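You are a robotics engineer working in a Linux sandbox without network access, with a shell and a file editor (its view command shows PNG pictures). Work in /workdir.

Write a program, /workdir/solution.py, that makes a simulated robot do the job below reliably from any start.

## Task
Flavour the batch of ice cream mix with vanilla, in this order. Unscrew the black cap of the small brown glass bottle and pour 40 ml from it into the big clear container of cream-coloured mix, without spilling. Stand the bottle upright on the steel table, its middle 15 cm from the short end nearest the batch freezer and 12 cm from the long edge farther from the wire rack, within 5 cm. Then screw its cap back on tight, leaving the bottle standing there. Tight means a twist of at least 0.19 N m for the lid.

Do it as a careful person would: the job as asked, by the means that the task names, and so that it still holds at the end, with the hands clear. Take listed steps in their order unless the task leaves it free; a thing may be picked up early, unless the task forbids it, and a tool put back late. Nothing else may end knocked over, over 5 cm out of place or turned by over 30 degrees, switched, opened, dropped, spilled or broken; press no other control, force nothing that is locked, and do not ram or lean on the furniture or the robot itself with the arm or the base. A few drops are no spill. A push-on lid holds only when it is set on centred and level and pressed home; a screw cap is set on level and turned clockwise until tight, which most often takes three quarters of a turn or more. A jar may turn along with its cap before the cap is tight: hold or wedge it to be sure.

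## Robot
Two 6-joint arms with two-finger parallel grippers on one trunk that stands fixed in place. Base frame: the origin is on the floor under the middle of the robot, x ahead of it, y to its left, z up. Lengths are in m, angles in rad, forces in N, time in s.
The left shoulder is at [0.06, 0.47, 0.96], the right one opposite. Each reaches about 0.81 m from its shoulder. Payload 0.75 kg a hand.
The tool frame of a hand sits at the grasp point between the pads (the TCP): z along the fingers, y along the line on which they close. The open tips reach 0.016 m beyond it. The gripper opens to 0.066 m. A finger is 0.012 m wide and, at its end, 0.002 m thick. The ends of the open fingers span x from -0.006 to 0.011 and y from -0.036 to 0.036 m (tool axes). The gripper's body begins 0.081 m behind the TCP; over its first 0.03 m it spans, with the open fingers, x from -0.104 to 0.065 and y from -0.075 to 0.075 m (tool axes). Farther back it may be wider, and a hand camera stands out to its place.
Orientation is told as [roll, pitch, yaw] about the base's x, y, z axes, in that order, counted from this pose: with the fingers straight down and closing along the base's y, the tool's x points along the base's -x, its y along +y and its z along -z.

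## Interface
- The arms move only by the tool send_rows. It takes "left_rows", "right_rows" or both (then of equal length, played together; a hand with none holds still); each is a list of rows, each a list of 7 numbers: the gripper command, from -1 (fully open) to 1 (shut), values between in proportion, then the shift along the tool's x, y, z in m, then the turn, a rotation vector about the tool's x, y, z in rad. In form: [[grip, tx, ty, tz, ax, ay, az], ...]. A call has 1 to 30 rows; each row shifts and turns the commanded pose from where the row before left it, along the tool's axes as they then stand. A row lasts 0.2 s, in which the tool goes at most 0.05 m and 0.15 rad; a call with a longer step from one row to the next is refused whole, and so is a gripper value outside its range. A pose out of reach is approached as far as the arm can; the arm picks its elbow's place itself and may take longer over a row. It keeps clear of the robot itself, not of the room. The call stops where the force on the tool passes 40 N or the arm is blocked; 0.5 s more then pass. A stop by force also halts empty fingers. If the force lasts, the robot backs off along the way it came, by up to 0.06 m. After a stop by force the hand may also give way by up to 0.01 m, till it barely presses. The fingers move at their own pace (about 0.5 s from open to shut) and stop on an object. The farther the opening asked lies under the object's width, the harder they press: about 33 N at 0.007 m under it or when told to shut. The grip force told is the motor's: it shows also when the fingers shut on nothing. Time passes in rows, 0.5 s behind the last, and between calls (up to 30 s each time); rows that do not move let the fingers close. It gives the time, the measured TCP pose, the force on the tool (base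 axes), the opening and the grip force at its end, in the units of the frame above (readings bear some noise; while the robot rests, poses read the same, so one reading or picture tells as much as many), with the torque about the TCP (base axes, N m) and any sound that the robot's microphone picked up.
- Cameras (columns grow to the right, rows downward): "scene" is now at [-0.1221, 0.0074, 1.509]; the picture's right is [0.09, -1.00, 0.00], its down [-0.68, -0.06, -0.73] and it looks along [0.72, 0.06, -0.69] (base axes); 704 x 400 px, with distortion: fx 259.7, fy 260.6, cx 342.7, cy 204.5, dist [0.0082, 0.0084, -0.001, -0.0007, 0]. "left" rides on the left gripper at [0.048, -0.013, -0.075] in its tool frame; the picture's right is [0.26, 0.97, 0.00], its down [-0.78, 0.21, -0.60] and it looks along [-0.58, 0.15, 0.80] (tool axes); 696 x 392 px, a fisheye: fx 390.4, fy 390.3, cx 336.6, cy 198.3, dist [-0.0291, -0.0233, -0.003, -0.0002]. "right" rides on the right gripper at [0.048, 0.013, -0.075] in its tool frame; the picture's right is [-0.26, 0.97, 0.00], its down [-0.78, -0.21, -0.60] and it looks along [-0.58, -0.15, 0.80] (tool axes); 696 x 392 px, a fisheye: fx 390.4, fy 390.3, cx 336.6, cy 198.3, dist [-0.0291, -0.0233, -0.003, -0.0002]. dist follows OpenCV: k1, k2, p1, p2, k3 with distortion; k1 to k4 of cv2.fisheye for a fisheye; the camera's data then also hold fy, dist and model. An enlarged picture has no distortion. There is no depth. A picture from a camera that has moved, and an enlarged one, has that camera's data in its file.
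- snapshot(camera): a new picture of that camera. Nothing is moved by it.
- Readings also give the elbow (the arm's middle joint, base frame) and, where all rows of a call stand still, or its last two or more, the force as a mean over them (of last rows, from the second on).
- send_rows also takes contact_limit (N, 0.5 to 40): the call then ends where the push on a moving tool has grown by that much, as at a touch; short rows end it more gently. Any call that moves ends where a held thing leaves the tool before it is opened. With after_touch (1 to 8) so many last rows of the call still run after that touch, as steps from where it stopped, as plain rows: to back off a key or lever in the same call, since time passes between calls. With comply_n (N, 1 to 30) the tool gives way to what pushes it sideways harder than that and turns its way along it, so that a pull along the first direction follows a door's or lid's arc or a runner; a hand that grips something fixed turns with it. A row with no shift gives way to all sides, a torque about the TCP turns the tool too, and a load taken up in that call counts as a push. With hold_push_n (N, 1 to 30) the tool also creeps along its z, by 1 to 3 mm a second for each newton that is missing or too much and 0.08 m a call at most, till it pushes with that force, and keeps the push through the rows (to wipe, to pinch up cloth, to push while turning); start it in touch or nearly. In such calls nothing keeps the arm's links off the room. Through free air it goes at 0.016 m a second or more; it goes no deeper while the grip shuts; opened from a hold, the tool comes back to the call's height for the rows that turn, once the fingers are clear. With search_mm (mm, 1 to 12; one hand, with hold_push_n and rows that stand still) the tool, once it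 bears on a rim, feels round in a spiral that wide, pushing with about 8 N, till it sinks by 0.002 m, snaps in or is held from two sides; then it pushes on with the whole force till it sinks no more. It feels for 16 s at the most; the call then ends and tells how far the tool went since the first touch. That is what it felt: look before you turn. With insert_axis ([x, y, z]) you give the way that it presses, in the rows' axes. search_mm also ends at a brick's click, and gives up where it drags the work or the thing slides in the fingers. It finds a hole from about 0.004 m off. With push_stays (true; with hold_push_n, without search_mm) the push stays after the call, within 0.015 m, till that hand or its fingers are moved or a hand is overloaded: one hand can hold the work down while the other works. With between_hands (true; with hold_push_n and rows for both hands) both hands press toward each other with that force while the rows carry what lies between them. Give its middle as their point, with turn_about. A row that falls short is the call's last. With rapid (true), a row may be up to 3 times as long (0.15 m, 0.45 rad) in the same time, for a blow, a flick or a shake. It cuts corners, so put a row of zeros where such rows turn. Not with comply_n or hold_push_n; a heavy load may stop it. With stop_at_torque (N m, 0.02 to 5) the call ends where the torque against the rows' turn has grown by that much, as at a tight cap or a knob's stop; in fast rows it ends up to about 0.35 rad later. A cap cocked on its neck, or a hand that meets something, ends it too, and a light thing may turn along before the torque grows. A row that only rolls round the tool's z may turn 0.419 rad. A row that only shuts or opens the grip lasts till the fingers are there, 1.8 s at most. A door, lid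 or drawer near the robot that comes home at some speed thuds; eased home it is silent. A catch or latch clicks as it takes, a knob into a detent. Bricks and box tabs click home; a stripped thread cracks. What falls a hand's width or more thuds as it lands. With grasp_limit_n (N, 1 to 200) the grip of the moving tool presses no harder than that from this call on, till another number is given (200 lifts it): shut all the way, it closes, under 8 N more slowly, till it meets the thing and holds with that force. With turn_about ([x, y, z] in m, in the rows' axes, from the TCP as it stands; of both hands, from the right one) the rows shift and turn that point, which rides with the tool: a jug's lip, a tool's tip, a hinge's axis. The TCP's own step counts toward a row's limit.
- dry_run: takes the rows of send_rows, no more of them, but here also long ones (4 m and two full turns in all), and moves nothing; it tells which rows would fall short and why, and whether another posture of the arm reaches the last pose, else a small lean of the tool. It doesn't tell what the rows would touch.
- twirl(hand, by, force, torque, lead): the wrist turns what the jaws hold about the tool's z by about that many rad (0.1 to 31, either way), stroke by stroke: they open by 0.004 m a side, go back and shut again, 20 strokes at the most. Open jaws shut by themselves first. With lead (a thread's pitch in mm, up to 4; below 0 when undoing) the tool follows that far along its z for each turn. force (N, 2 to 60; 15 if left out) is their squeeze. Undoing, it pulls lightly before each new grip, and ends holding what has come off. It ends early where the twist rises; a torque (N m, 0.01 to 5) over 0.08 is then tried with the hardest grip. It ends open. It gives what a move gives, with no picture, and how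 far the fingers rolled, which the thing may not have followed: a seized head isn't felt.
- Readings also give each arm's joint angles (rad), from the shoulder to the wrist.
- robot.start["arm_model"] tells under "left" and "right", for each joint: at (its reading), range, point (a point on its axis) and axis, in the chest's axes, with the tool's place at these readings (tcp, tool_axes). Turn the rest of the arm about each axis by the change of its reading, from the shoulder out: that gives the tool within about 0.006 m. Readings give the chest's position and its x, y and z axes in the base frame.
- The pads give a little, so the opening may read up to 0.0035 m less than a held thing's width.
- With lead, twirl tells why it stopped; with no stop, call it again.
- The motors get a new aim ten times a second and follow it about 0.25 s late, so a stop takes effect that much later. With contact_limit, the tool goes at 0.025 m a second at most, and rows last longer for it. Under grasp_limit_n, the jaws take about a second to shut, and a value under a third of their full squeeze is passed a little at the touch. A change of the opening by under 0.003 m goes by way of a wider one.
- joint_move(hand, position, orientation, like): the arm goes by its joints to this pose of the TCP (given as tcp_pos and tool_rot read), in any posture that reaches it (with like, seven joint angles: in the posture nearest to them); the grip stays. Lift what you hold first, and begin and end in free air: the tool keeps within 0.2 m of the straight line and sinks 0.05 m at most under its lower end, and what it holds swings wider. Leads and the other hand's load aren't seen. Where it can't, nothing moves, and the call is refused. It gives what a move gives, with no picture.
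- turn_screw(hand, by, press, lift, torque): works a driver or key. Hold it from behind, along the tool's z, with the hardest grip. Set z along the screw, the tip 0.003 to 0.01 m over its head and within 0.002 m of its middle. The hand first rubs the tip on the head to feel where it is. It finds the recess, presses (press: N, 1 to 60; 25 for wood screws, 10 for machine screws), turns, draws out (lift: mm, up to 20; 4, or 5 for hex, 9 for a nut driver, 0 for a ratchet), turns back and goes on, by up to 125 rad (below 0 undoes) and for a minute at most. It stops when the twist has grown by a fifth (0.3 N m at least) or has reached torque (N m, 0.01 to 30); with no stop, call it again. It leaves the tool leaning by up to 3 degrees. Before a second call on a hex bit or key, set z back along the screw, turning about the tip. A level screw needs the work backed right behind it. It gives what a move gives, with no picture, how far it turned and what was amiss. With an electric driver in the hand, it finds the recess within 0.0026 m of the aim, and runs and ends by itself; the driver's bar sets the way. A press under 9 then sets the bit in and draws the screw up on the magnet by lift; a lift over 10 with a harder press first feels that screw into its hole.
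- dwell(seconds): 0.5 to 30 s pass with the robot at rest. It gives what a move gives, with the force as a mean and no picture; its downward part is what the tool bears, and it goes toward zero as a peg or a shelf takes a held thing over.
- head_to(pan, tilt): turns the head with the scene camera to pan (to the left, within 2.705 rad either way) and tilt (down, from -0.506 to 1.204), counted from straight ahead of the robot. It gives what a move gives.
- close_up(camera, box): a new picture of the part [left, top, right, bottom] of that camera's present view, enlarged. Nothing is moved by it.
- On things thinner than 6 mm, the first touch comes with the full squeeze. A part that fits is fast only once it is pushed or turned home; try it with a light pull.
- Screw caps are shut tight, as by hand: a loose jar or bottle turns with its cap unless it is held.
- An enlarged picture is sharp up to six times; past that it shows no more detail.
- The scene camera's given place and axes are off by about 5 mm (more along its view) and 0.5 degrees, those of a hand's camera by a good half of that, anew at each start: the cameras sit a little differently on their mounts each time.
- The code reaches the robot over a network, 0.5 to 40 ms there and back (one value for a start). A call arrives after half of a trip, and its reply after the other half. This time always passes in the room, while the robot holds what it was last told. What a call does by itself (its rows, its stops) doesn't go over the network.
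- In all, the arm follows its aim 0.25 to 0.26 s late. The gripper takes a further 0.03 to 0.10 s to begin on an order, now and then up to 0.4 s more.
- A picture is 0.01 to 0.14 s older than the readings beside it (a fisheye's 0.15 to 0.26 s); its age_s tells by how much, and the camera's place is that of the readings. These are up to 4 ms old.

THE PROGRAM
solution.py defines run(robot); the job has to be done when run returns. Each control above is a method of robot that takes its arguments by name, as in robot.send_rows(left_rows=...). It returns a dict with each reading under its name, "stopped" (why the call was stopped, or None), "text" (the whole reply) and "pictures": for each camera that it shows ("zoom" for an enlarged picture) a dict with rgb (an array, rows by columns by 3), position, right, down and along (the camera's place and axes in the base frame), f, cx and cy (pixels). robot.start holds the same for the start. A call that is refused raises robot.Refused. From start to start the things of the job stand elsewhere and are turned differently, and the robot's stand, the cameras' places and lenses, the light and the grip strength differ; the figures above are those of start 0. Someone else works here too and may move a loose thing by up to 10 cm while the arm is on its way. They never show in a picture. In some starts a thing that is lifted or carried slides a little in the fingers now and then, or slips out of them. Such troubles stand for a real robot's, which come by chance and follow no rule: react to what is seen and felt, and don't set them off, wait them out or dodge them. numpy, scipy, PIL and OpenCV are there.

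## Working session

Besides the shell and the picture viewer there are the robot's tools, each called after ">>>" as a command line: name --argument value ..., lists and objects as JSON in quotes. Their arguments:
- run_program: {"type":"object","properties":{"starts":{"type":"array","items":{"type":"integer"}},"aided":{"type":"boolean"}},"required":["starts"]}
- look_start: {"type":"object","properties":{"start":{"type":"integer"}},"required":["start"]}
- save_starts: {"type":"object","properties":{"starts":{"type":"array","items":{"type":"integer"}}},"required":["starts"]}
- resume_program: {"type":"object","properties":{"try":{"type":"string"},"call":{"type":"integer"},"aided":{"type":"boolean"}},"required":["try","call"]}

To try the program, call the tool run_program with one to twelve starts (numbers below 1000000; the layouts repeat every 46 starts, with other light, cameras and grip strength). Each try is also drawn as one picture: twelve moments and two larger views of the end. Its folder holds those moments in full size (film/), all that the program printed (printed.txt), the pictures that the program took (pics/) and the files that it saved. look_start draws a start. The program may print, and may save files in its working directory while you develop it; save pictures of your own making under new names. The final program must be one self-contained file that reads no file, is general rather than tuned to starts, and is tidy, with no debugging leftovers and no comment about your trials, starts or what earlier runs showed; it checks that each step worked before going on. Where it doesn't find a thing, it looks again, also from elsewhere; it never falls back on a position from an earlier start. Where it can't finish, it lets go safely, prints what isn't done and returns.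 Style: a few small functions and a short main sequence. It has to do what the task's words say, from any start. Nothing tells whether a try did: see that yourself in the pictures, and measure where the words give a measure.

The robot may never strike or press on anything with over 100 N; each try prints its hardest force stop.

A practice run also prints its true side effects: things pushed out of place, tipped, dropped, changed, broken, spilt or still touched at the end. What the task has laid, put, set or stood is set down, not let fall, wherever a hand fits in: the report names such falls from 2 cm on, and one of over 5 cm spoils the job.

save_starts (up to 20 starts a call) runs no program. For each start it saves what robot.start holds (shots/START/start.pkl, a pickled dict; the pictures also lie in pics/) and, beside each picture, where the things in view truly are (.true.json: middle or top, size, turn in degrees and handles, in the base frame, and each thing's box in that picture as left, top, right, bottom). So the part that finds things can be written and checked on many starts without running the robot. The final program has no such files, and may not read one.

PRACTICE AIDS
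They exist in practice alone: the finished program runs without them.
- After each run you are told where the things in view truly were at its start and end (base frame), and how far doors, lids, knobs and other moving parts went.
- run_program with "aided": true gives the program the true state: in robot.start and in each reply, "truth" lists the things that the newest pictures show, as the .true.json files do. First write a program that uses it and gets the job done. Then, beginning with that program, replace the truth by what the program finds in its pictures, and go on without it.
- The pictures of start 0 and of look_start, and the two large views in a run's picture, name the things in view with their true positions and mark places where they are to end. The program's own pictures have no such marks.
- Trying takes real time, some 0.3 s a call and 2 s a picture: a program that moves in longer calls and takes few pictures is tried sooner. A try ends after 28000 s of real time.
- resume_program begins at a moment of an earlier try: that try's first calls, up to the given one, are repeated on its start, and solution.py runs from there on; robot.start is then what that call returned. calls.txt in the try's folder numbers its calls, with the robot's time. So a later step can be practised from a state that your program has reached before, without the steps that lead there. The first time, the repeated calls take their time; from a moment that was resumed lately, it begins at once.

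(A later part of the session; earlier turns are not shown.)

```bash
cd /workdir; ./show 030_start0 | grep -v "down \[" | cut -c1-170 | head -260
```

```text
[  0.0 #0] LET_GO
[  1.6 #1]   set_grip r -1.0 w 0.0659 F 0 (1)
[  3.0 #2]   settle r [0.301, -0.47, 1.213] err [0.6, -0.3, -1.6] [0.0, 0.4, 0.0] q [-0.0, -0.26, 0.0, 1.32, 0.0, 2.09, 0.0] F17 (1)
[  3.9 #3]   swing r [0.36, -0.47, 1.204] err [-2.8, -0.5, -2.5] [0.0, 1.0, -0.1] q [-0.0, -0.09, 0.0, 1.18, 0.0, 2.06, 0.0] F16 (1)
[  6.2 #4]   swing r [0.42, -0.471, 1.34] err [8.0, 0.2, -9.1] [0.0, 2.0, -0.0] q [0.0, -0.52, 0.0, 1.64, -0.0, 0.69, 0.0] F14 (1)
[  7.3 #5]   swing r [0.404, -0.364, 1.34] err [8.4, 0.2, -9.9] [-0.4, 1.5, -0.3] q [0.29, -0.52, 0.0, 1.66, 0.0, 0.68, -0.0] F11 (1)
[  8.2 #6]   set_grip l -1.0 w 0.0659 F 0 (1)
[  9.6 #7]   settle l [0.301, 0.471, 1.215] err [0.7, -0.1, -2.8] [0.1, 0.4, -0.0] q [-0.0, -0.26, 0.0, 1.32, -0.0, 2.09, 0.0] F17 (1)
[ 10.5 #8]   swing l [0.36, 0.471, 1.204] err [-2.7, 0.1, -3.9] [0.1, 1.0, -0.0] q [-0.0, -0.09, 0.0, 1.19, -0.0, 2.06, 0.0] F17 (1)
[ 12.8 #9]   swing l [0.42, 0.471, 1.34] err [6.9, -0.5, -7.8] [-0.1, 1.6, -0.1] q [-0.0, -0.52, 0.0, 1.65, 0.01, 0.68, -0.01] F13 (1)
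[ 13.9 #10]   swing l [0.404, 0.364, 1.34] err [6.7, -0.7, -8.6] [0.6, 1.4, 0.4] q [0.3, -0.52, 0.0, 1.65, -0.01, 0.68, 0.0] F6 (1)
[ 13.9 #10] SURVEY
        TRUE vanilla [0.321, 0.051, 0.957] yaw -145.0 tilt 0
[ 13.9 #11]   find_container 1.95 [0.537, -0.102, 0.89]
        TRUE vanilla [0.321, 0.051, 0.957] yaw -145.0 tilt 0
[ 13.9 #12]   find_table 0.73 goal [0.347, -0.102, 0.89]
[ 13.9 #12] UNSCREW
        TRUE vanilla [0.321, 0.051, 0.957] yaw -145.0 tilt 0
[ 13.9 #13]   find_container 1.95 [0.537, -0.102, 0.89]
        TRUE vanilla [0.321, 0.051, 0.957] yaw -145.0 tilt 0
[ 13.9 #14]   find_bottle 0.61 [0.317, 0.046, 0.89]
[ 13.9 #15]   fit 1 spot capped q 0.98 foot [0.3204, 0.0464, 0.8898] d mm [3.2, 0.3, -0.2] axis [-0.004, -0.004, 1.0]
[ 13.9 #15] LIFT_BOTTLE right
[ 13.9 #15] HOLD_BOTTLE right
[ 22.2 #16]   swing r [0.222, -0.149, 1.34] err [5.7, 6.3, -10.0] [-1.4, 0.7, -0.3] q [1.1, -0.52, 0.0, 1.66, 0.0, 0.68, -0.0] F11 (1)
[ 24.0 #17]   swing r [0.273, -0.047, 1.084] err [-0.0, -0.1, -1.3] [-0.3, 0.0, -0.3] q [1.1, -0.15, 0.0, 2.21, 0.02, -0.27, -0.02] F7 (1)
[ 25.8 #18]   settle r [0.273, -0.047, 0.984] err [0.1, 0.8, -0.1] [-0.1, 0.5, 0.3] q [1.1, 0.08, 0.0, 2.35, -0.02, -0.65, 0.02] F8 (1)
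[ 26.8 #20]   fit 2 close_in capped q 0.85 foot [0.3187, 0.0538, 0.8941] d mm [-1.6, 7.4, 4.3] axis [0.015, -0.007, 1.0]
[ 28.7 #21]   settle r [0.295, 0.003, 0.978] err [2.4, -2.6, -1.4] [0.2, 0.3, -0.5] q [1.1, 0.24, 0.0, 2.16, 0.0, -0.61, 0.02] F13 (1)
[ 29.8 #23]   fit 3 close_in capped q 0.82 foot [0.3187, 0.0528, 0.8938] d mm [-0.0, -1.0, -0.3] axis [0.013, -0.005, 1.0]
[ 31.3 #24]   settle r [0.31, 0.033, 0.97] err [0.7, -0.1, -1.2] [-0.7, 0.0, -0.2] q [1.11, 0.33, 0.0, 2.02, 0.02, -0.56, -0.0] F13 (1)
[ 32.4 #26]   fit 4 close_in capped q 0.84 foot [0.318, 0.0524, 0.8921] d mm [-0.7, -0.4, -1.7] axis [0.01, -0.017, 1.0]
[ 34.2 #27]   settle r [0.32, 0.054, 0.963] err [-0.8, 0.7, -0.2] [0.2, -0.2, -0.1] q [1.11, 0.41, 0.0, 1.93, 0.01, -0.58, 0.01] F14 (1)
[ 35.3 #28]   set_grip r 1.0 w 0.0552 F 33 (1)
[ 38.4 #30]   settle r [0.32, 0.055, 0.988] err [0.5, 0.2, 0.9] [0.2, -0.5, -0.1] q [1.11, 0.36, 0.0, 1.92, 0.02, -0.52, -0.0] F12 (2)
[ 38.4 #30] STAND_BOTTLE right [0.287, -0.02, 0.89]
[ 40.4 #31]   settle r [0.287, -0.013, 0.992] err [-0.7, 1.2, 4.7] [1.3, -0.6, 0.3] q [1.11, 0.16, 0.0, 2.22, -0.01, -0.63, 0.02] F19 (1)
[ 41.4 #33]   fit 5 look_at_load capped q 0.90 foot [0.0711, 0.0004, 0.0116] d mm [0.6, 0.4, -0.4] axis [-0.978, -0.001, -0.209]
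[ 44.4 #35]   settle r [0.287, -0.012, 0.98] err [1.6, -0.4, 0.5] [-0.3, -0.6, -0.3] q [1.11, 0.19, 0.0, 2.22, 0.01, -0.64, 0.0] F5 (2)
[ 51.1 #41]   touch_down r -0.0003 at [0.2877, -0.0115, 0.9639] (6)
[ 52.3 #42]   set_grip r -1.0 w 0.0659 F 0 (1)
[ 54.6 #43]   settle r [0.271, -0.047, 0.97] err [1.7, 1.3, 7.0] [0.3, -0.5, -0.4] q [1.11, 0.12, 0.0, 2.36, 0.0, -0.73, 0.0] F15 (1)
[ 57.4 #44]   settle r [0.21, -0.17, 0.997] err [-1.0, -0.2, 4.0] [1.7, -0.5, 0.2] q [1.09, -0.39, 0.0, 2.82, -0.04, -0.7, 0.04] F17 (1)
[ 59.6 #45]   swing r [0.225, -0.15, 1.34] err [4.2, 8.4, -14.6] [-1.5, 0.4, 0.0] q [1.09, -0.52, 0.0, 1.67, -0.0, 0.66, -0.0] F8 (1)
[ 61.3 #46]   swing r [0.404, -0.364, 1.34] err [5.0, 3.0, -10.8] [-0.4, 1.5, 0.3] q [0.3, -0.53, 0.0, 1.66, 0.01, 0.67, -0.0] F9 (1)
        TRUE vanilla [0.289, -0.014, 0.957] yaw -144.0 tilt 0
[ 61.3 #47]   find_container 1.91 [0.537, -0.102, 0.89]
        TRUE vanilla [0.289, -0.014, 0.957] yaw -144.0 tilt 0
[ 61.3 #49]   fit 6 spot capped q 0.98 foot [0.288, -0.0185, 0.8899] d mm [1.0, 1.5, -0.1] axis [-0.004, -0.002, 1.0]
[ 61.3 #49]   label_bearing 129 (yaw -141)
[ 61.3 #49]   free_turns [-1.1, 2.8]
[ 61.3 #49] GRIP_TOP 
[ 63.7 #50]   swing r [0.222, -0.149, 1.34] err [4.8, 5.7, -11.1] [-1.6, 0.6, -0.3] q [1.1, -0.52, 0.0, 1.66, -0.0, 0.68, 0.0] F5 (1)
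[ 66.4 #51]   swing r [0.195, -0.202, 1.164] err [0.6, -0.4, -3.5] [-0.3, 0.1, -0.6] q [1.1, -0.14, 0.0, 1.39, 0.0, 1.9, -2.79] F16 (1)
[ 68.1 #52]   swing r [0.288, -0.018, 1.114] err [0.7, -1.1, -5.6] [-0.8, 0.4, -0.2] q [1.1, 0.57, 0.0, 0.56, 0.0, 1.91, -2.8] F28 (1)
[ 69.1 #53]   settle r [0.288, -0.018, 1.092] err [-0.8, 2.0, -0.5] [0.1, -0.2, 0.1] q [1.11, 0.61, 0.0, 0.55, -0.0, 1.93, -2.8] F30 (1)
[ 70.1 #55]   fit 7 close_in capped q 0.68 foot [0.2876, -0.0098, 0.89] d mm [-0.4, 8.7, 0.2] axis [0.015, 0.004, 1.0]
[ 72.0 #56]   settle r [0.29, -0.009, 1.052] err [-1.2, 2.9, 0.1] [0.5, 0.0, 0.4] q [1.11, 0.66, 0.0, 0.59, 0.02, 1.88, -2.81] F26 (1)
[ 73.0 #58]   fit 8 close_in capped q 0.72 foot [0.2891, -0.0097, 0.8884] d mm [1.5, 0.1, -1.6] axis [-0.011, -0.007, 1.0]
[ 81.5 #65]   settle r [0.288, -0.011, 1.03] err [0.1, 0.2, -1.3] [-0.2, -0.0, -0.1] q [1.11, 0.59, 0.0, 0.81, -0.01, 1.74, -2.8] F6 (7)
[ 82.9 #66]   set_grip r 1.0 w 0.0274 F 33 (1)
[ 84.2 #67]   twist 0.90 -> turn 1.91 z 1.0295 T 0.01 w 0.0274 
[ 84.2 #67] HOLD_BOTTLE left
[ 85.9 #68]   swing l [0.212, 0.144, 1.34] err [2.3, -1.7, -6.4] [1.0, 0.4, 0.3] q [1.13, -0.54, 0.0, 1.66, -0.0, 0.68, 0.0] F2 (1)
[ 87.7 #69]   swing l [0.244, 0.076, 1.084] err [0.7, 0.0, -1.1] [0.3, 0.3, 0.1] q [1.13, -0.28, 0.0, 2.33, 0.01, -0.26, -0.01] F8 (1)
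[ 89.5 #70]   settle l [0.244, 0.076, 0.984] err [-0.6, -0.6, -0.4] [0.1, 0.0, -0.1] q [1.14, -0.02, 0.0, 2.49, 0.0, -0.69, -0.0] F9 (1)
[ 90.5 #72]   fit 9 close_in capped q 0.77 foot [0.2999, -0.0152, 0.8775] d mm [11.9, 3.3, -12.4] axis [-0.038, -0.012, 0.999]
[ 92.4 #73]   settle l [0.273, 0.034, 0.961] err [-0.9, 0.1, -0.3] [0.2, -0.2, -0.1] q [1.12, 0.18, 0.0, 2.33, 0.0, -0.74, -0.04] F13 (1)
[ 93.4 #75]   fit 10 close_in capped q 0.80 foot [0.2976, -0.0126, 0.8788] d mm [-2.3, 2.6, 1.3] axis [-0.023, -0.033, 0.999]
[ 95.0 #76]   settle l [0.287, 0.004, 0.956] err [0.7, 0.4, -1.2] [0.0, 0.7, -0.3] q [1.11, 0.26, 0.0, 2.2, -0.02, -0.65, -0.01] F12 (1)
[ 96.1 #78]   fit 11 close_in capped q 0.82 foot [0.2972, -0.01, 0.8793] d mm [-0.4, 2.6, 0.5] axis [-0.019, -0.046, 0.999]
[ 99.2 #80]   settle l [0.297, -0.016, 0.95] err [0.1, -0.3, -0.6] [0.3, -0.0, 0.0] q [1.12, 0.32, 0.0, 2.11, 0.01, -0.61, -0.05] F12 (2)
[100.3 #81]   set_grip l 1.0 w 0.0553 F 33 (1)
[100.3 #81]   free_turns [-1.1, 2.8]
[101.4 #82]   set_grip r -0.3 w 0.0434 F 0 (1)
[103.8 #83]   twist 3.01 -> turn -1.09 z 1.0337 T 0.01 w 0.0434 
[107.0 #86]   settle r [0.287, -0.011, 1.03] err [1.0, -0.7, 0.4] [-0.1, -0.0, -0.1] q [1.11, 0.57, 0.0, 0.83, -0.01, 1.72, 1.09] F31 (3)
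[108.2 #87]   set_grip r 1.0 w 0.0273 F 33 (1)
[112.0 #88]   twist -3.90 -> turn 2.81 z 1.0325 T -0.10 w 0.0273 
[113.1 #89]   set_grip r -0.3 w 0.0433 F 0 (1)
[116.0 #90]   twist 3.92 -> turn -1.09 z 1.0361 T -0.01 w 0.0433 
[118.9 #93]   settle r [0.287, -0.013, 1.032] err [-0.8, 0.1, 1.0] [0.0, -0.3, 0.3] q [1.12, 0.55, 0.0, 0.85, -0.01, 1.71, 1.09] F22 (3)
[120.0 #94]   set_grip r 1.0 w 0.0272 F 33 (1)
[123.8 #95]   twist -3.90 -> turn 2.81 z 1.0401 T -0.05 w 0.0272 
[125.1 #96]   cap_comes_off True (1)
[126.3 #97]   settle r [0.284, -0.017, 1.087] err [-0.2, 1.4, 0.3] [-0.1, -0.2, -0.2] q [1.12, 0.64, 0.0, 0.52, -0.0, 1.96, -2.79] F30 (1)
[127.4 #98]   set_grip l -1.0 w 0.0659 F 0 (1)
[129.8 #99]   settle l [0.279, 0.016, 0.959] err [-0.3, -0.1, 1.9] [-0.2, -0.0, 0.1] q [1.12, 0.21, 0.0, 2.25, -0.0, -0.64, -0.04] F14 (1)
[132.6 #100]   settle l [0.22, 0.139, 0.993] err [2.3, 0.0, 4.7] [-1.3, -0.5, 0.2] q [1.11, -0.28, 0.0, 2.69, -0.02, -0.61, -0.03] F14 (1)
[134.7 #101]   swing l [0.221, 0.148, 1.34] err [3.0, -7.4, -14.1] [1.7, 0.8, -0.2] q [1.11, -0.52, 0.0, 1.67, 0.01, 0.67, -0.01] F9 (1)
[136.4 #102]   swing l [0.404, 0.364, 1.34] err [6.5, -3.4, -10.3] [0.6, 1.3, -0.3] q [0.3, -0.52, 0.0, 1.66, 0.0, 0.67, -0.01] F4 (1)
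[136.4 #102] LAY_CAP
[136.4 #102]   cap_place [0.367, -0.212, 0.89] (0)
[136.4 #102]   free_turns [0.9, 2.8]
[139.3 #103]   settle r [0.367, -0.212, 1.077] err [1.2, 0.7, 0.6] [0.4, 0.9, -0.4] q [0.69, 0.15, 0.0, 1.32, 0.01, 1.66, -2.79] F20 (1)
[139.3 #103]   settle r [0.367, -0.212, 1.077] err [1.2, 0.7, 0.6] [0.4, 0.9, -0.8] q [0.69, 0.15, 0.0, 1.32, 0.01, 1.66, -2.79] F20 (0)
[144.9 #107]   settle r [0.367, -0.212, 0.923] err [-0.3, 0.5, 1.6] [0.2, -0.2, 0.6] q [0.7, 0.21, 0.0, 1.76, -0.01, 1.16, -2.8] F9 (4)
[153.6 #114]   touch_down r 0.0008 at [0.3684, -0.2108, 0.9082] (7)
[155.6 #115]   set_grip r -1.0 w 0.0659 F 0 (1)
[158.5 #116]   settle r [0.368, -0.211, 1.094] err [3.3, 2.4, 9.1] [0.8, 0.1, -0.1] q [0.69, 0.18, 0.0, 1.2, 0.01, 1.75, -2.8] F15 (1)
[159.6 #117]   swing r [0.29, -0.277, 1.204] err [6.3, 4.7, -12.0] [-1.3, 1.4, 0.0] q [0.7, -0.05, 0.0, 1.18, -0.0, 2.05, -2.8] F8 (1)
[162.4 #118]   swing r [0.336, -0.239, 1.34] err [5.9, 5.2, -9.5] [-1.6, 1.3, 0.2] q [0.7, -0.52, 0.0, 1.64, 0.0, 0.69, -0.01] F14 (1)
[163.6 #119]   swing r [0.404, -0.364, 1.34] err [6.7, 3.6, -9.2] [-0.4, 1.6, 0.4] q [0.3, -0.52, 0.0, 1.65, 0.01, 0.68, -0.01] F10 (1)
[163.6 #119] POUR
        TRUE vanilla [0.287, -0.016, 0.957] yaw 165.0 tilt 0
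[163.6 #120]   find_container 1.91 [0.537, -0.102, 0.89]
        TRUE vanilla [0.287, -0.016, 0.957] yaw 165.0 tilt 0
[163.6 #122]   fit 12 spot open q 0.98 foot [0.2861, -0.0207, 0.8898] d mm [-1.9, -2.3, -0.1] axis [-0.004, -0.002, 1.0]
[163.6 #122]   label_bearing 76 (yaw 166)
[163.6 #122] LIFT_BOTTLE right
[163.6 #122] HOLD_BOTTLE right
[166.1 #123]   swing r [0.222, -0.148, 1.34] err [5.4, 5.7, -9.6] [-1.5, 0.7, -0.5] q [1.1, -0.52, 0.0, 1.66, -0.01, 0.68, 0.0] F14 (1)
[167.8 #124]   swing r [0.239, -0.114, 1.084] err [-0.5, -0.3, -0.2] [-0.3, 0.1, -0.1] q [1.11, -0.42, 0.0, 2.44, 0.03, -0.24, -0.03] F7 (1)
[169.6 #125]   settle r [0.239, -0.114, 0.984] err [-0.7, 0.5, -1.3] [0.2, 0.3, 0.2] q [1.1, -0.12, 0.0, 2.62, -0.0, -0.72, 0.01] F9 (1)
[170.6 #127]   fit 13 close_in open q 0.99 foot [0.2844, -0.0142, 0.8943] d mm [-1.7, 6.6, 4.5] axis [0.024, 0.006, 1.0]
[172.4 #128]   settle r [0.261, -0.064, 0.979] err [2.7, -1.0, -0.5] [-0.1, 0.4, -0.7] q [1.11, 0.04, 0.0, 2.42, 0.01, -0.66, 0.02] F11 (1)
[173.5 #130]   fit 14 close_in open q 0.96 foot [0.2841, -0.015, 0.8934] d mm [-0.3, -0.9, -0.8] axis [0.02, 0.002, 1.0]
[175.0 #131]   settle r [0.276, -0.034, 0.97] err [-2.1, 0.4, 0.6] [-0.1, -0.1, 0.3] q [1.11, 0.15, 0.0, 2.32, -0.0, -0.67, 0.02] F12 (1)
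[176.0 #133]   fit 15 close_in open q 0.90 foot [0.2843, -0.0147, 0.8929] d mm [0.2, 0.4, -0.6] axis [0.017, -0.007, 1.0]
[181.0 #137]   settle r [0.287, -0.013, 0.964] err [0.6, 0.0, -0.6] [0.1, 0.3, -0.2] q [1.11, 0.23, 0.0, 2.23, 0.0, -0.68, 0.02] F13 (4)
[182.1 #138]   set_grip r 1.0 w 0.0552 F 33 (1)
[182.1 #138]   liquid_surface level 0.0836 up [0.009, -0.001, 1.0] clear 0.64 vol 191.6
[184.9 #140]   settle r [0.287, -0.013, 0.988] err [-0.2, 1.0, 1.1] [0.3, 0.0, -0.1] q [1.11, 0.16, 0.0, 2.21, 0.01, -0.59, 0.02] F12 (2)
[187.0 #141]   swing r [0.219, -0.147, 1.34] err [5.2, 12.0, -20.7] [-2.7, 1.3, -0.1] q [1.12, -0.51, 0.0, 1.67, -0.01, 0.68, 0.01] F11 (1)
[188.3 #142]   swing r [0.345, -0.25, 1.34] err [7.5, 7.9, -18.5] [-1.9, 2.2, 0.2] q [0.66, -0.52, 0.0, 1.66, -0.0, 0.68, 0.0] F5 (1)
        TRUE vanilla [0.352, -0.247, 1.315] yaw 139.0 tilt 3
        TRUE lid [0.367, -0.213, 0.897] yaw -133.0 tilt 0
[188.3 #143]   find_container 1.95 [0.537, -0.102, 0.89]
[190.2 #144]   swing r [0.562, -0.159, 1.304] err [2.1, 3.0, -18.7] [-1.5, 2.2, 0.2] q [0.56, 0.19, 0.0, 1.06, -0.0, 0.58, 0.02] F23 (1)
[192.3 #146]   settle r [0.562, -0.159, 1.274] err [-0.6, 1.1, 0.1] [0.0, -0.1, 0.5] q [0.55, 0.15, 0.0, 1.19, 0.02, 0.44, -0.0] F25 (2)
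[193.4 #148]   fit 16 look_at_load open q 0.94 foot [0.0704, -0.0006, 0.0126] d mm [-0.1, -0.6, 0.7] axis [-0.973, 0.008, -0.231]
[196.0 #149]   twist -1.22 -> turn 1.50 z 1.2743 T -0.01 w 0.0552 
[197.8 #150]   twist -0.15 -> turn 1.53 z 1.2742 T -0.04 w 0.0552 
[203.9 #152]   twist 1.37 -> turn -0.03 z 1.2759 T 0.04 w 0.0552 
[203.9 #152]   tip aim 76.1 reached 76.1 poured before 0.0 (4)
        TRUE vanilla [0.559, -0.163, 1.269] yaw 134.0 tilt 1
        TRUE lid [0.367, -0.213, 0.897] yaw -133.0 tilt 0
[203.9 #153]   find_container 1.97 [0.544, -0.098, 0.89]
[206.6 #155]   settle r [0.569, -0.154, 1.274] err [-0.4, 0.9, 1.3] [-1.0, -0.3, 0.3] q [0.56, 0.19, 0.0, 1.11, -0.0, 0.51, 0.0] F15 (2)
[207.7 #157]   fit 17 look_at_load open q 0.90 foot [0.0702, -0.0006, 0.0127] d mm [-0.1, 0.0, 0.0] axis [-0.973, 0.008, -0.232]
[207.7 #157]   liquid_surface level 0.0764 up [-0.972, -0.022, -0.235] clear 0.67 vol 174.5
[210.6 #158]   twist -1.23 -> turn 1.48 z 1.2755 T -0.01 w 0.0552 
[212.3 #159]   twist -0.15 -> turn 1.52 z 1.2755 T 0.01 w 0.0552 
[218.4 #161]   twist 1.38 -> turn 0.03 z 1.2750 T -0.06 w 0.0552 
[218.4 #161]   tip aim 78.1 reached 78.0 poured before 17.1 (4)
        TRUE vanilla [0.568, -0.155, 1.269] yaw 134.0 tilt 2
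        TRUE lid [0.367, -0.213, 0.897] yaw -133.0 tilt 0
[218.4 #162]   find_container 1.84 [0.537, -0.102, 0.89]
[221.3 #164]   settle r [0.563, -0.158, 1.274] err [-0.2, -0.8, -0.6] [-0.1, 0.1, 0.0] q [0.56, 0.16, 0.0, 1.16, -0.0, 0.49, 0.02] F21 (2)
[222.3 #166]   fit 18 look_at_load open q 0.92 foot [0.0703, -0.0006, 0.0128] d mm [0.1, -0.0, 0.1] axis [-0.972, 0.008, -0.233]
[222.3 #166]   liquid_surface level 0.0726 up [-0.972, -0.002, -0.234] clear 0.70 vol 165.5
[225.2 #167]   twist -1.27 -> turn 1.49 z 1.2746 T 0.00 w 0.0552 
[226.9 #168]   twist -0.15 -> turn 1.53 z 1.2746 T 0.01 w 0.0552 
[233.2 #170]   twist 1.42 -> turn -0.06 z 1.2768 T -0.01 w 0.0552 
[233.2 #170]   tip aim 79.3 reached 79.3 poured before 26.1 (4)
        TRUE vanilla [0.561, -0.163, 1.27] yaw 133.0 tilt 1
        TRUE lid [0.367, -0.213, 0.897] yaw -133.0 tilt 0
[233.2 #171]   find_container 1.83 [0.537, -0.102, 0.89]
[233.2 #171]   settle r [0.563, -0.158, 1.274] err [-0.4, -2.1, 2.4] [0.1, -0.6, -0.1] q [0.55, 0.15, 0.0, 1.17, -0.0, 0.48, 0.02] F18 (0)
[234.7 #173]   fit 19 look_at_load open q 0.94 foot [0.0704, -0.0006, 0.0128] d mm [0.1, 0.0, -0.0] axis [-0.972, 0.008, -0.233]
[234.7 #173]   liquid_surface level 0.0694 up [-0.972, 0.003, -0.234] clear 0.71 vol 157.9
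[237.6 #174]   twist -1.29 -> turn 1.50 z 1.2768 T -0.02 w 0.0552 
[239.4 #175]   twist -0.15 -> turn 1.53 z 1.2771 T 0.03 w 0.0552 
[245.5 #177]   twist 1.44 -> turn -0.04 z 1.2789 T 0.05 w 0.0552 
[245.5 #177]   tip aim 80.0 reached 80.0 poured before 33.7 (4)
        TRUE vanilla [0.559, -0.164, 1.272] yaw 133.0 tilt 1
        TRUE lid [0.367, -0.213, 0.897] yaw -133.0 tilt 0
[245.5 #178]   find_container 1.81 [0.543, -0.104, 0.89]
[247.0 #179]   settle r [0.568, -0.16, 1.274] err [-2.3, -0.4, 2.2] [0.9, 0.6, 0.1] q [0.55, 0.17, 0.0, 1.14, 0.01, 0.5, 0.03] F25 (1)
[248.1 #181]   fit 20 look_at_load open q 0.93 foot [0.0703, -0.0006, 0.0128] d mm [-0.1, -0.0, 0.1] axis [-0.972, 0.009, -0.235]
[248.1 #181]   liquid_surface level 0.0646 up [-0.972, 0.019, -0.233] clear 0.61 vol 146.5
[248.1 #181] STAND
        TRUE vanilla [0.564, -0.163, 1.27] yaw 132.0 tilt 1
        TRUE lid [0.367, -0.213, 0.897] yaw -133.0 tilt 0
[248.1 #182]   find_container 1.80 [0.544, -0.098, 0.89]
[248.1 #182] STAND_BOTTLE right [0.323, -0.1, 0.89]
[250.5 #183]   swing r [0.367, -0.282, 1.34] err [9.9, 5.5, -12.0] [-1.0, 1.5, -0.2] q [0.55, -0.5, 0.0, 1.62, -0.01, 0.72, 0.0] F13 (1)
[251.7 #184]   swing r [0.269, -0.177, 1.34] err [8.3, 8.0, -15.6] [-2.1, 1.4, -0.5] q [0.95, -0.5, 0.0, 1.63, -0.01, 0.72, 0.01] F9 (1)
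[253.7 #185]   swing r [0.325, -0.091, 1.034] err [-0.5, -0.4, -5.1] [-1.0, 0.6, 0.0] q [0.93, -0.09, 0.0, 2.32, -0.19, -0.41, 0.17] F6 (1)
[254.8 #187]   fit 21 look_at_load open q 0.95 foot [0.0704, -0.0006, 0.0129] d mm [0.1, 0.0, 0.1] axis [-0.972, 0.009, -0.234]
[257.0 #188]   settle r [0.325, -0.091, 0.981] err [1.0, -0.2, 0.2] [-0.3, -0.2, -0.1] q [0.93, 0.05, 0.0, 2.38, -0.12, -0.63, 0.09] F6 (1)
[263.2 #193]   touch_down r -0.0007 at [0.3263, -0.0906, 0.9638] (5)
[264.3 #194]   set_grip r -1.0 w 0.0659 F 0 (1)
[266.7 #195]   settle r [0.305, -0.124, 0.971] err [0.2, 1.5, 8.7] [1.4, 0.0, 0.3] q [0.91, -0.04, 0.0, 2.52, -0.15, -0.7, 0.12] F15 (1)
[268.8 #196]   settle r [0.257, -0.2, 0.993] err [-1.0, -0.6, 1.0] [0.7, 0.4, 0.1] q [0.86, -0.42, 0.0, 2.8, -0.26, -0.59, 0.2] F17 (1)
[271.0 #197]   swing r [0.295, -0.197, 1.34] err [6.0, 7.5, -14.4] [-1.6, 1.2, 0.1] q [0.86, -0.52, 0.0, 1.66, 0.0, 0.67, -0.0] F7 (1)
[272.3 #198]   swing r [0.404, -0.364, 1.34] err [6.8, 3.6, -12.6] [-0.7, 1.7, 0.5] q [0.3, -0.52, 0.0, 1.66, 0.01, 0.67, -0.02] F6 (1)
        TRUE vanilla [0.326, -0.095, 0.957] yaw 158.0 tilt 0
[272.3 #199]   find_container 1.80 [0.537, -0.102, 0.89]
        TRUE vanilla [0.326, -0.095, 0.957] yaw 158.0 tilt 0
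[272.3 #201]   fit 22 spot open q 0.89 foot [0.3242, -0.0993, 0.8899] d mm [1.2, 0.7, -0.1] axis [-0.004, -0.001, 1.0]
[272.3 #201] SCREW_ON
[272.3 #201] STAND
        TRUE vanilla [0.326, -0.095, 0.957] yaw 158.0 tilt 0
[272.3 #202]   find_container 1.79 [0.537, -0.102, 0.89]
        TRUE vanilla [0.326, -0.095, 0.957] yaw 158.0 tilt 0
[272.3 #204]   fit 23 spot open q 0.90 foot [0.3245, -0.0992, 0.8898] d mm [0.3, 0.1, -0.1] axis [-0.005, -0.001, 1.0]
[272.3 #204]   free_turns [0.0, 2.8]
[272.3 #204] TAKE_CAP
        TRUE vanilla [0.326, -0.095, 0.957] yaw 158.0 tilt 0
[272.3 #206]   fit 24 spot cap q 0.64 foot [0.3635, -0.217, 0.89] d mm [-3.5, -5.0, 0.0] axis [-0.0, -0.0, 1.0]
[272.3 #206]   free_turns [0.8, 2.8]
[276.0 #207]   swing r [0.337, -0.239, 1.34] err [7.6, 3.3, -12.0] [-1.0, 1.3, -0.3] q [0.69, -0.52, 0.0, 1.66, 0.0, 0.67, 0.0] F4 (1)
[278.8 #208]   swing r [0.29, -0.278, 1.164] err [0.6, -0.2, -2.9] [0.0, -0.1, -0.2] q [0.69, -0.14, 0.0, 1.39, 0.0, 1.89, -2.8] F13 (1)
[279.8 #209]   swing r [0.363, -0.217, 1.114] err [-1.8, -2.6, -3.8] [-0.7, 0.8, -0.2] q [0.69, 0.14, 0.0, 1.22, 0.0, 1.79, -2.8] F15 (1)
[282.0 #210]   settle r [0.362, -0.217, 0.967] err [-1.3, -0.9, 2.4] [0.1, -0.4, 0.1] q [0.7, 0.14, 0.0, 1.7, -0.01, 1.29, -2.79] F11 (1)
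[283.0 #212]   fit 25 close_in cap q 0.82 foot [0.3672, -0.2112, 0.8863] d mm [3.7, 5.8, -2.1] axis [-0.016, -0.003, 1.0]
[284.7 #213]   settle r [0.367, -0.211, 0.925] err [2.1, 2.2, -1.7] [-0.3, 0.1, 0.2] q [0.7, 0.23, 0.0, 1.74, -0.01, 1.17, -2.79] F6 (1)
[285.7 #215]   fit 26 close_in cap q 0.65 foot [0.3656, -0.2115, 0.8872] d mm [-1.5, -0.3, 0.8] axis [-0.013, -0.006, 1.0]
[287.7 #216]   settle r [0.365, -0.212, 0.906] err [-0.4, -0.2, -0.2] [-0.1, -0.1, 0.1] q [0.71, 0.24, 0.0, 1.79, -0.01, 1.1, -2.79] F8 (1)
[289.0 #217]   set_grip r 1.0 w 0.0270 F 33 (1)
[291.8 #218]   settle r [0.366, -0.212, 1.081] err [4.4, 4.2, -0.6] [-0.2, 0.1, 0.1] q [0.71, 0.16, 0.0, 1.3, -0.01, 1.67, -2.8] F8 (1)
[291.8 #218] HOLD_BOTTLE left
[293.5 #219]   swing l [0.212, 0.144, 1.34] err [2.1, -0.6, -8.0] [1.1, 0.4, 0.5] q [1.13, -0.54, 0.0, 1.66, -0.01, 0.68, 0.01] F10 (1)
[295.2 #220]   swing l [0.28, -0.004, 1.084] err [0.6, 0.4, -1.9] [0.4, 0.2, -0.1] q [1.13, 0.0, 0.0, 2.04, -0.03, -0.24, 0.03] F7 (1)
[297.0 #221]   settle l [0.28, -0.004, 0.984] err [-0.4, -0.8, -0.6] [0.4, -0.3, 0.2] q [1.14, 0.21, 0.0, 2.17, 0.02, -0.59, -0.02] F7 (1)
[298.0 #223]   fit 27 close_in open q 0.89 foot [0.3365, -0.0944, 0.8768] d mm [12.0, 4.7, -13.0] axis [-0.013, -0.042, 0.999]
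[300.0 #224]   settle l [0.311, -0.048, 0.962] err [-3.3, -1.1, -2.3] [0.3, -0.2, -0.5] q [1.12, 0.38, 0.0, 1.96, -0.01, -0.52, -0.03] F15 (1)
[301.1 #226]   fit 28 close_in open q 0.88 foot [0.3342, -0.0888, 0.878] d mm [-2.4, 5.6, 1.2] axis [-0.01, -0.074, 0.997]
[302.7 #227]   settle l [0.324, -0.075, 0.956] err [1.0, 0.2, -1.0] [0.1, 0.0, -0.2] q [1.12, 0.46, 0.0, 1.82, -0.01, -0.44, -0.04] F15 (1)
[303.8 #229]   fit 29 close_in open q 0.88 foot [0.334, -0.089, 0.8785] d mm [-0.2, -0.1, 0.5] axis [-0.01, -0.068, 0.998]
[305.8 #230]   settle l [0.335, -0.096, 0.95] err [0.2, 0.5, -0.8] [0.3, 0.2, 0.2] q [1.12, 0.52, 0.0, 1.72, 0.0, -0.4, -0.04] F16 (1)
[307.5 #231]   set_grip l 1.0 w 0.0553 F 33 (1)
[307.5 #231] SET_CAP 
[307.5 #231]   settle r [0.37, -0.207, 1.088] err [0.0, 0.0, -4.0] [-0.1, -0.3, -0.1] q [0.7, 0.16, 0.0, 1.29, -0.01, 1.68, -2.8] F2 (0)
[309.4 #232]   settle r [0.322, -0.1, 1.088] err [0.3, -0.6, -4.7] [-0.5, 0.4, -0.9] q [0.96, 0.35, 0.0, 1.01, -0.01, 1.78, -2.78] F23 (1)
[310.5 #234]   fit 30 look_at_load cap q 0.68 foot [0.0013, -0.0002, 0.0166] d mm [1.3, -0.2, -2.4] axis [-0.008, -0.003, -1.0]
[310.5 #234]   settle r [0.321, -0.101, 1.086] err [1.2, 0.4, -2.1] [-0.5, 0.4, -0.9] q [0.96, 0.35, 0.0, 1.01, -0.01, 1.78, -2.78] F21 (0)
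[311.9 #236]   fit 31 close_in open q 0.82 foot [0.3262, -0.0911, 0.888] d mm [1.7, 8.0, -0.1] axis [-0.004, -0.003, 1.0]
[313.5 #237]   settle r [0.325, -0.093, 1.071] err [1.4, 0.6, 0.3] [0.2, -0.3, 0.9] q [0.96, 0.37, 0.0, 1.02, -0.0, 1.74, -2.82] F7 (1)
[314.6 #239]   fit 32 close_in open q 0.82 foot [0.3275, -0.0906, 0.8888] d mm [1.3, 0.6, 0.8] axis [-0.014, -0.009, 1.0]
[317.6 #241]   settle r [0.324, -0.093, 1.059] err [-0.7, -0.2, 0.7] [-0.1, -0.0, -0.1] q [0.96, 0.35, 0.0, 1.09, -0.01, 1.69, -2.79] F15 (2)
[318.6 #243]   fit 33 set_cap neck q 0.85 foot [0.3275, -0.0909, 0.8891] d mm [-0.1, -0.3, 0.3] axis [-0.014, -0.009, 1.0]
[320.3 #244]   settle r [0.324, -0.093, 1.046] err [-0.4, 0.7, 0.1] [-0.1, -0.0, -0.1] q [0.96, 0.35, 0.0, 1.14, -0.01, 1.64, -2.79] F24 (1)
[321.3 #246]   fit 34 set_cap neck q 0.97 foot [0.3271, -0.0912, 0.8903] d mm [-0.4, -0.4, 1.2] axis [-0.014, -0.01, 1.0]
[327.5 #252]   settle r [0.324, -0.094, 1.045] err [-0.5, -0.4, -0.9] [-0.2, 0.1, 0.0] q [0.96, 0.35, 0.0, 1.15, -0.01, 1.63, -2.8] F21 (6)
[333.9 #256]   touch_down r -0.0018 at [0.324, -0.0938, 1.031] (4)
[334.9 #258]   fit 35 set_cap neck q 1.00 foot [0.3275, -0.0915, 0.8901] d mm [0.4, -0.3, -0.2] axis [-0.014, -0.01, 1.0]
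[336.1 #260]   fit 36 look_at_load cap q 0.77 foot [0.0008, -0.0002, 0.0172] d mm [-0.5, 0.0, 0.6] axis [0.004, -0.001, -1.0]
[342.0 #261]   twist 2.80 -> turn 0.01 z 1.0298 T 0.05 w 0.0270 
[344.0 #262]   set_grip r -0.3 w 0.0430 F 0 (1)
[346.1 #263]   twist -2.79 -> turn 2.78 z 1.0220 T 0.00 w 0.0430 
[347.5 #264]   settle r [0.325, -0.093, 1.03] err [-0.1, -0.3, 0.0] [-0.0, -0.0, 0.5] q [0.96, 0.35, 0.0, 1.2, -0.0, 1.58, -2.79] F19 (1)
[348.6 #265]   set_grip r 1.0 w 0.0272 F 33 (1)
[348.6 #266]   STOPPED send_rows stopped in row 17 (right hand): the torque grew by the amount asked; the commanded pose is now the measured one
[352.8 #266]   twist 2.79 -> turn 0.93 z 1.0291 T -0.39 w 0.0270 True
[352.8 #266] SNUG  
[353.5 #267]   twist 0.03 -> turn 0.93 z 1.0291 T -0.05 w 0.0270 
[354.3 #268]   twist 0.03 -> turn 0.92 z 1.0291 T 0.31 w 0.0270 
[355.0 #269]   twist 0.03 -> turn 0.90 z 1.0291 T 0.42 w 0.0270 
[355.8 #270]   twist 0.03 -> turn 0.87 z 1.0291 T 0.41 w 0.0270 
[356.5 #271]   twist 0.03 -> turn 0.84 z 1.0290 T 0.44 w 0.0270 
[357.3 #272]   twist 0.03 -> turn 0.81 z 1.0290 T 0.41 w 0.0270 
[358.0 #273]   twist 0.03 -> turn 0.78 z 1.0290 T 0.47 w 0.0270 
[358.8 #274]   twist 0.03 -> turn 0.76 z 1.0291 T 0.58 w 0.0269 
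[358.8 #274] LET_GO
[359.9 #275]   set_grip r -1.0 w 0.0659 F 0 (1)
[361.5 #276]   settle r [0.324, -0.093, 1.094] err [-0.7, -0.1, -0.6] [0.3, 0.3, 0.3] q [0.96, 0.39, 0.0, 0.91, 0.01, 1.84, -0.73] F25 (1)
[362.7 #277]   swing r [0.232, -0.224, 1.204] err [4.3, 7.7, -8.9] [-0.8, 0.9, 0.1] q [0.96, -0.05, 0.0, 1.17, 0.0, 2.05, -0.73] F17 (1)
[365.0 #278]   swing r [0.267, -0.176, 1.34] err [4.2, 6.6, -9.7] [-1.7, 1.1, -0.0] q [0.96, -0.52, 0.0, 1.65, -0.01, 0.69, 0.0] F14 (1)
```

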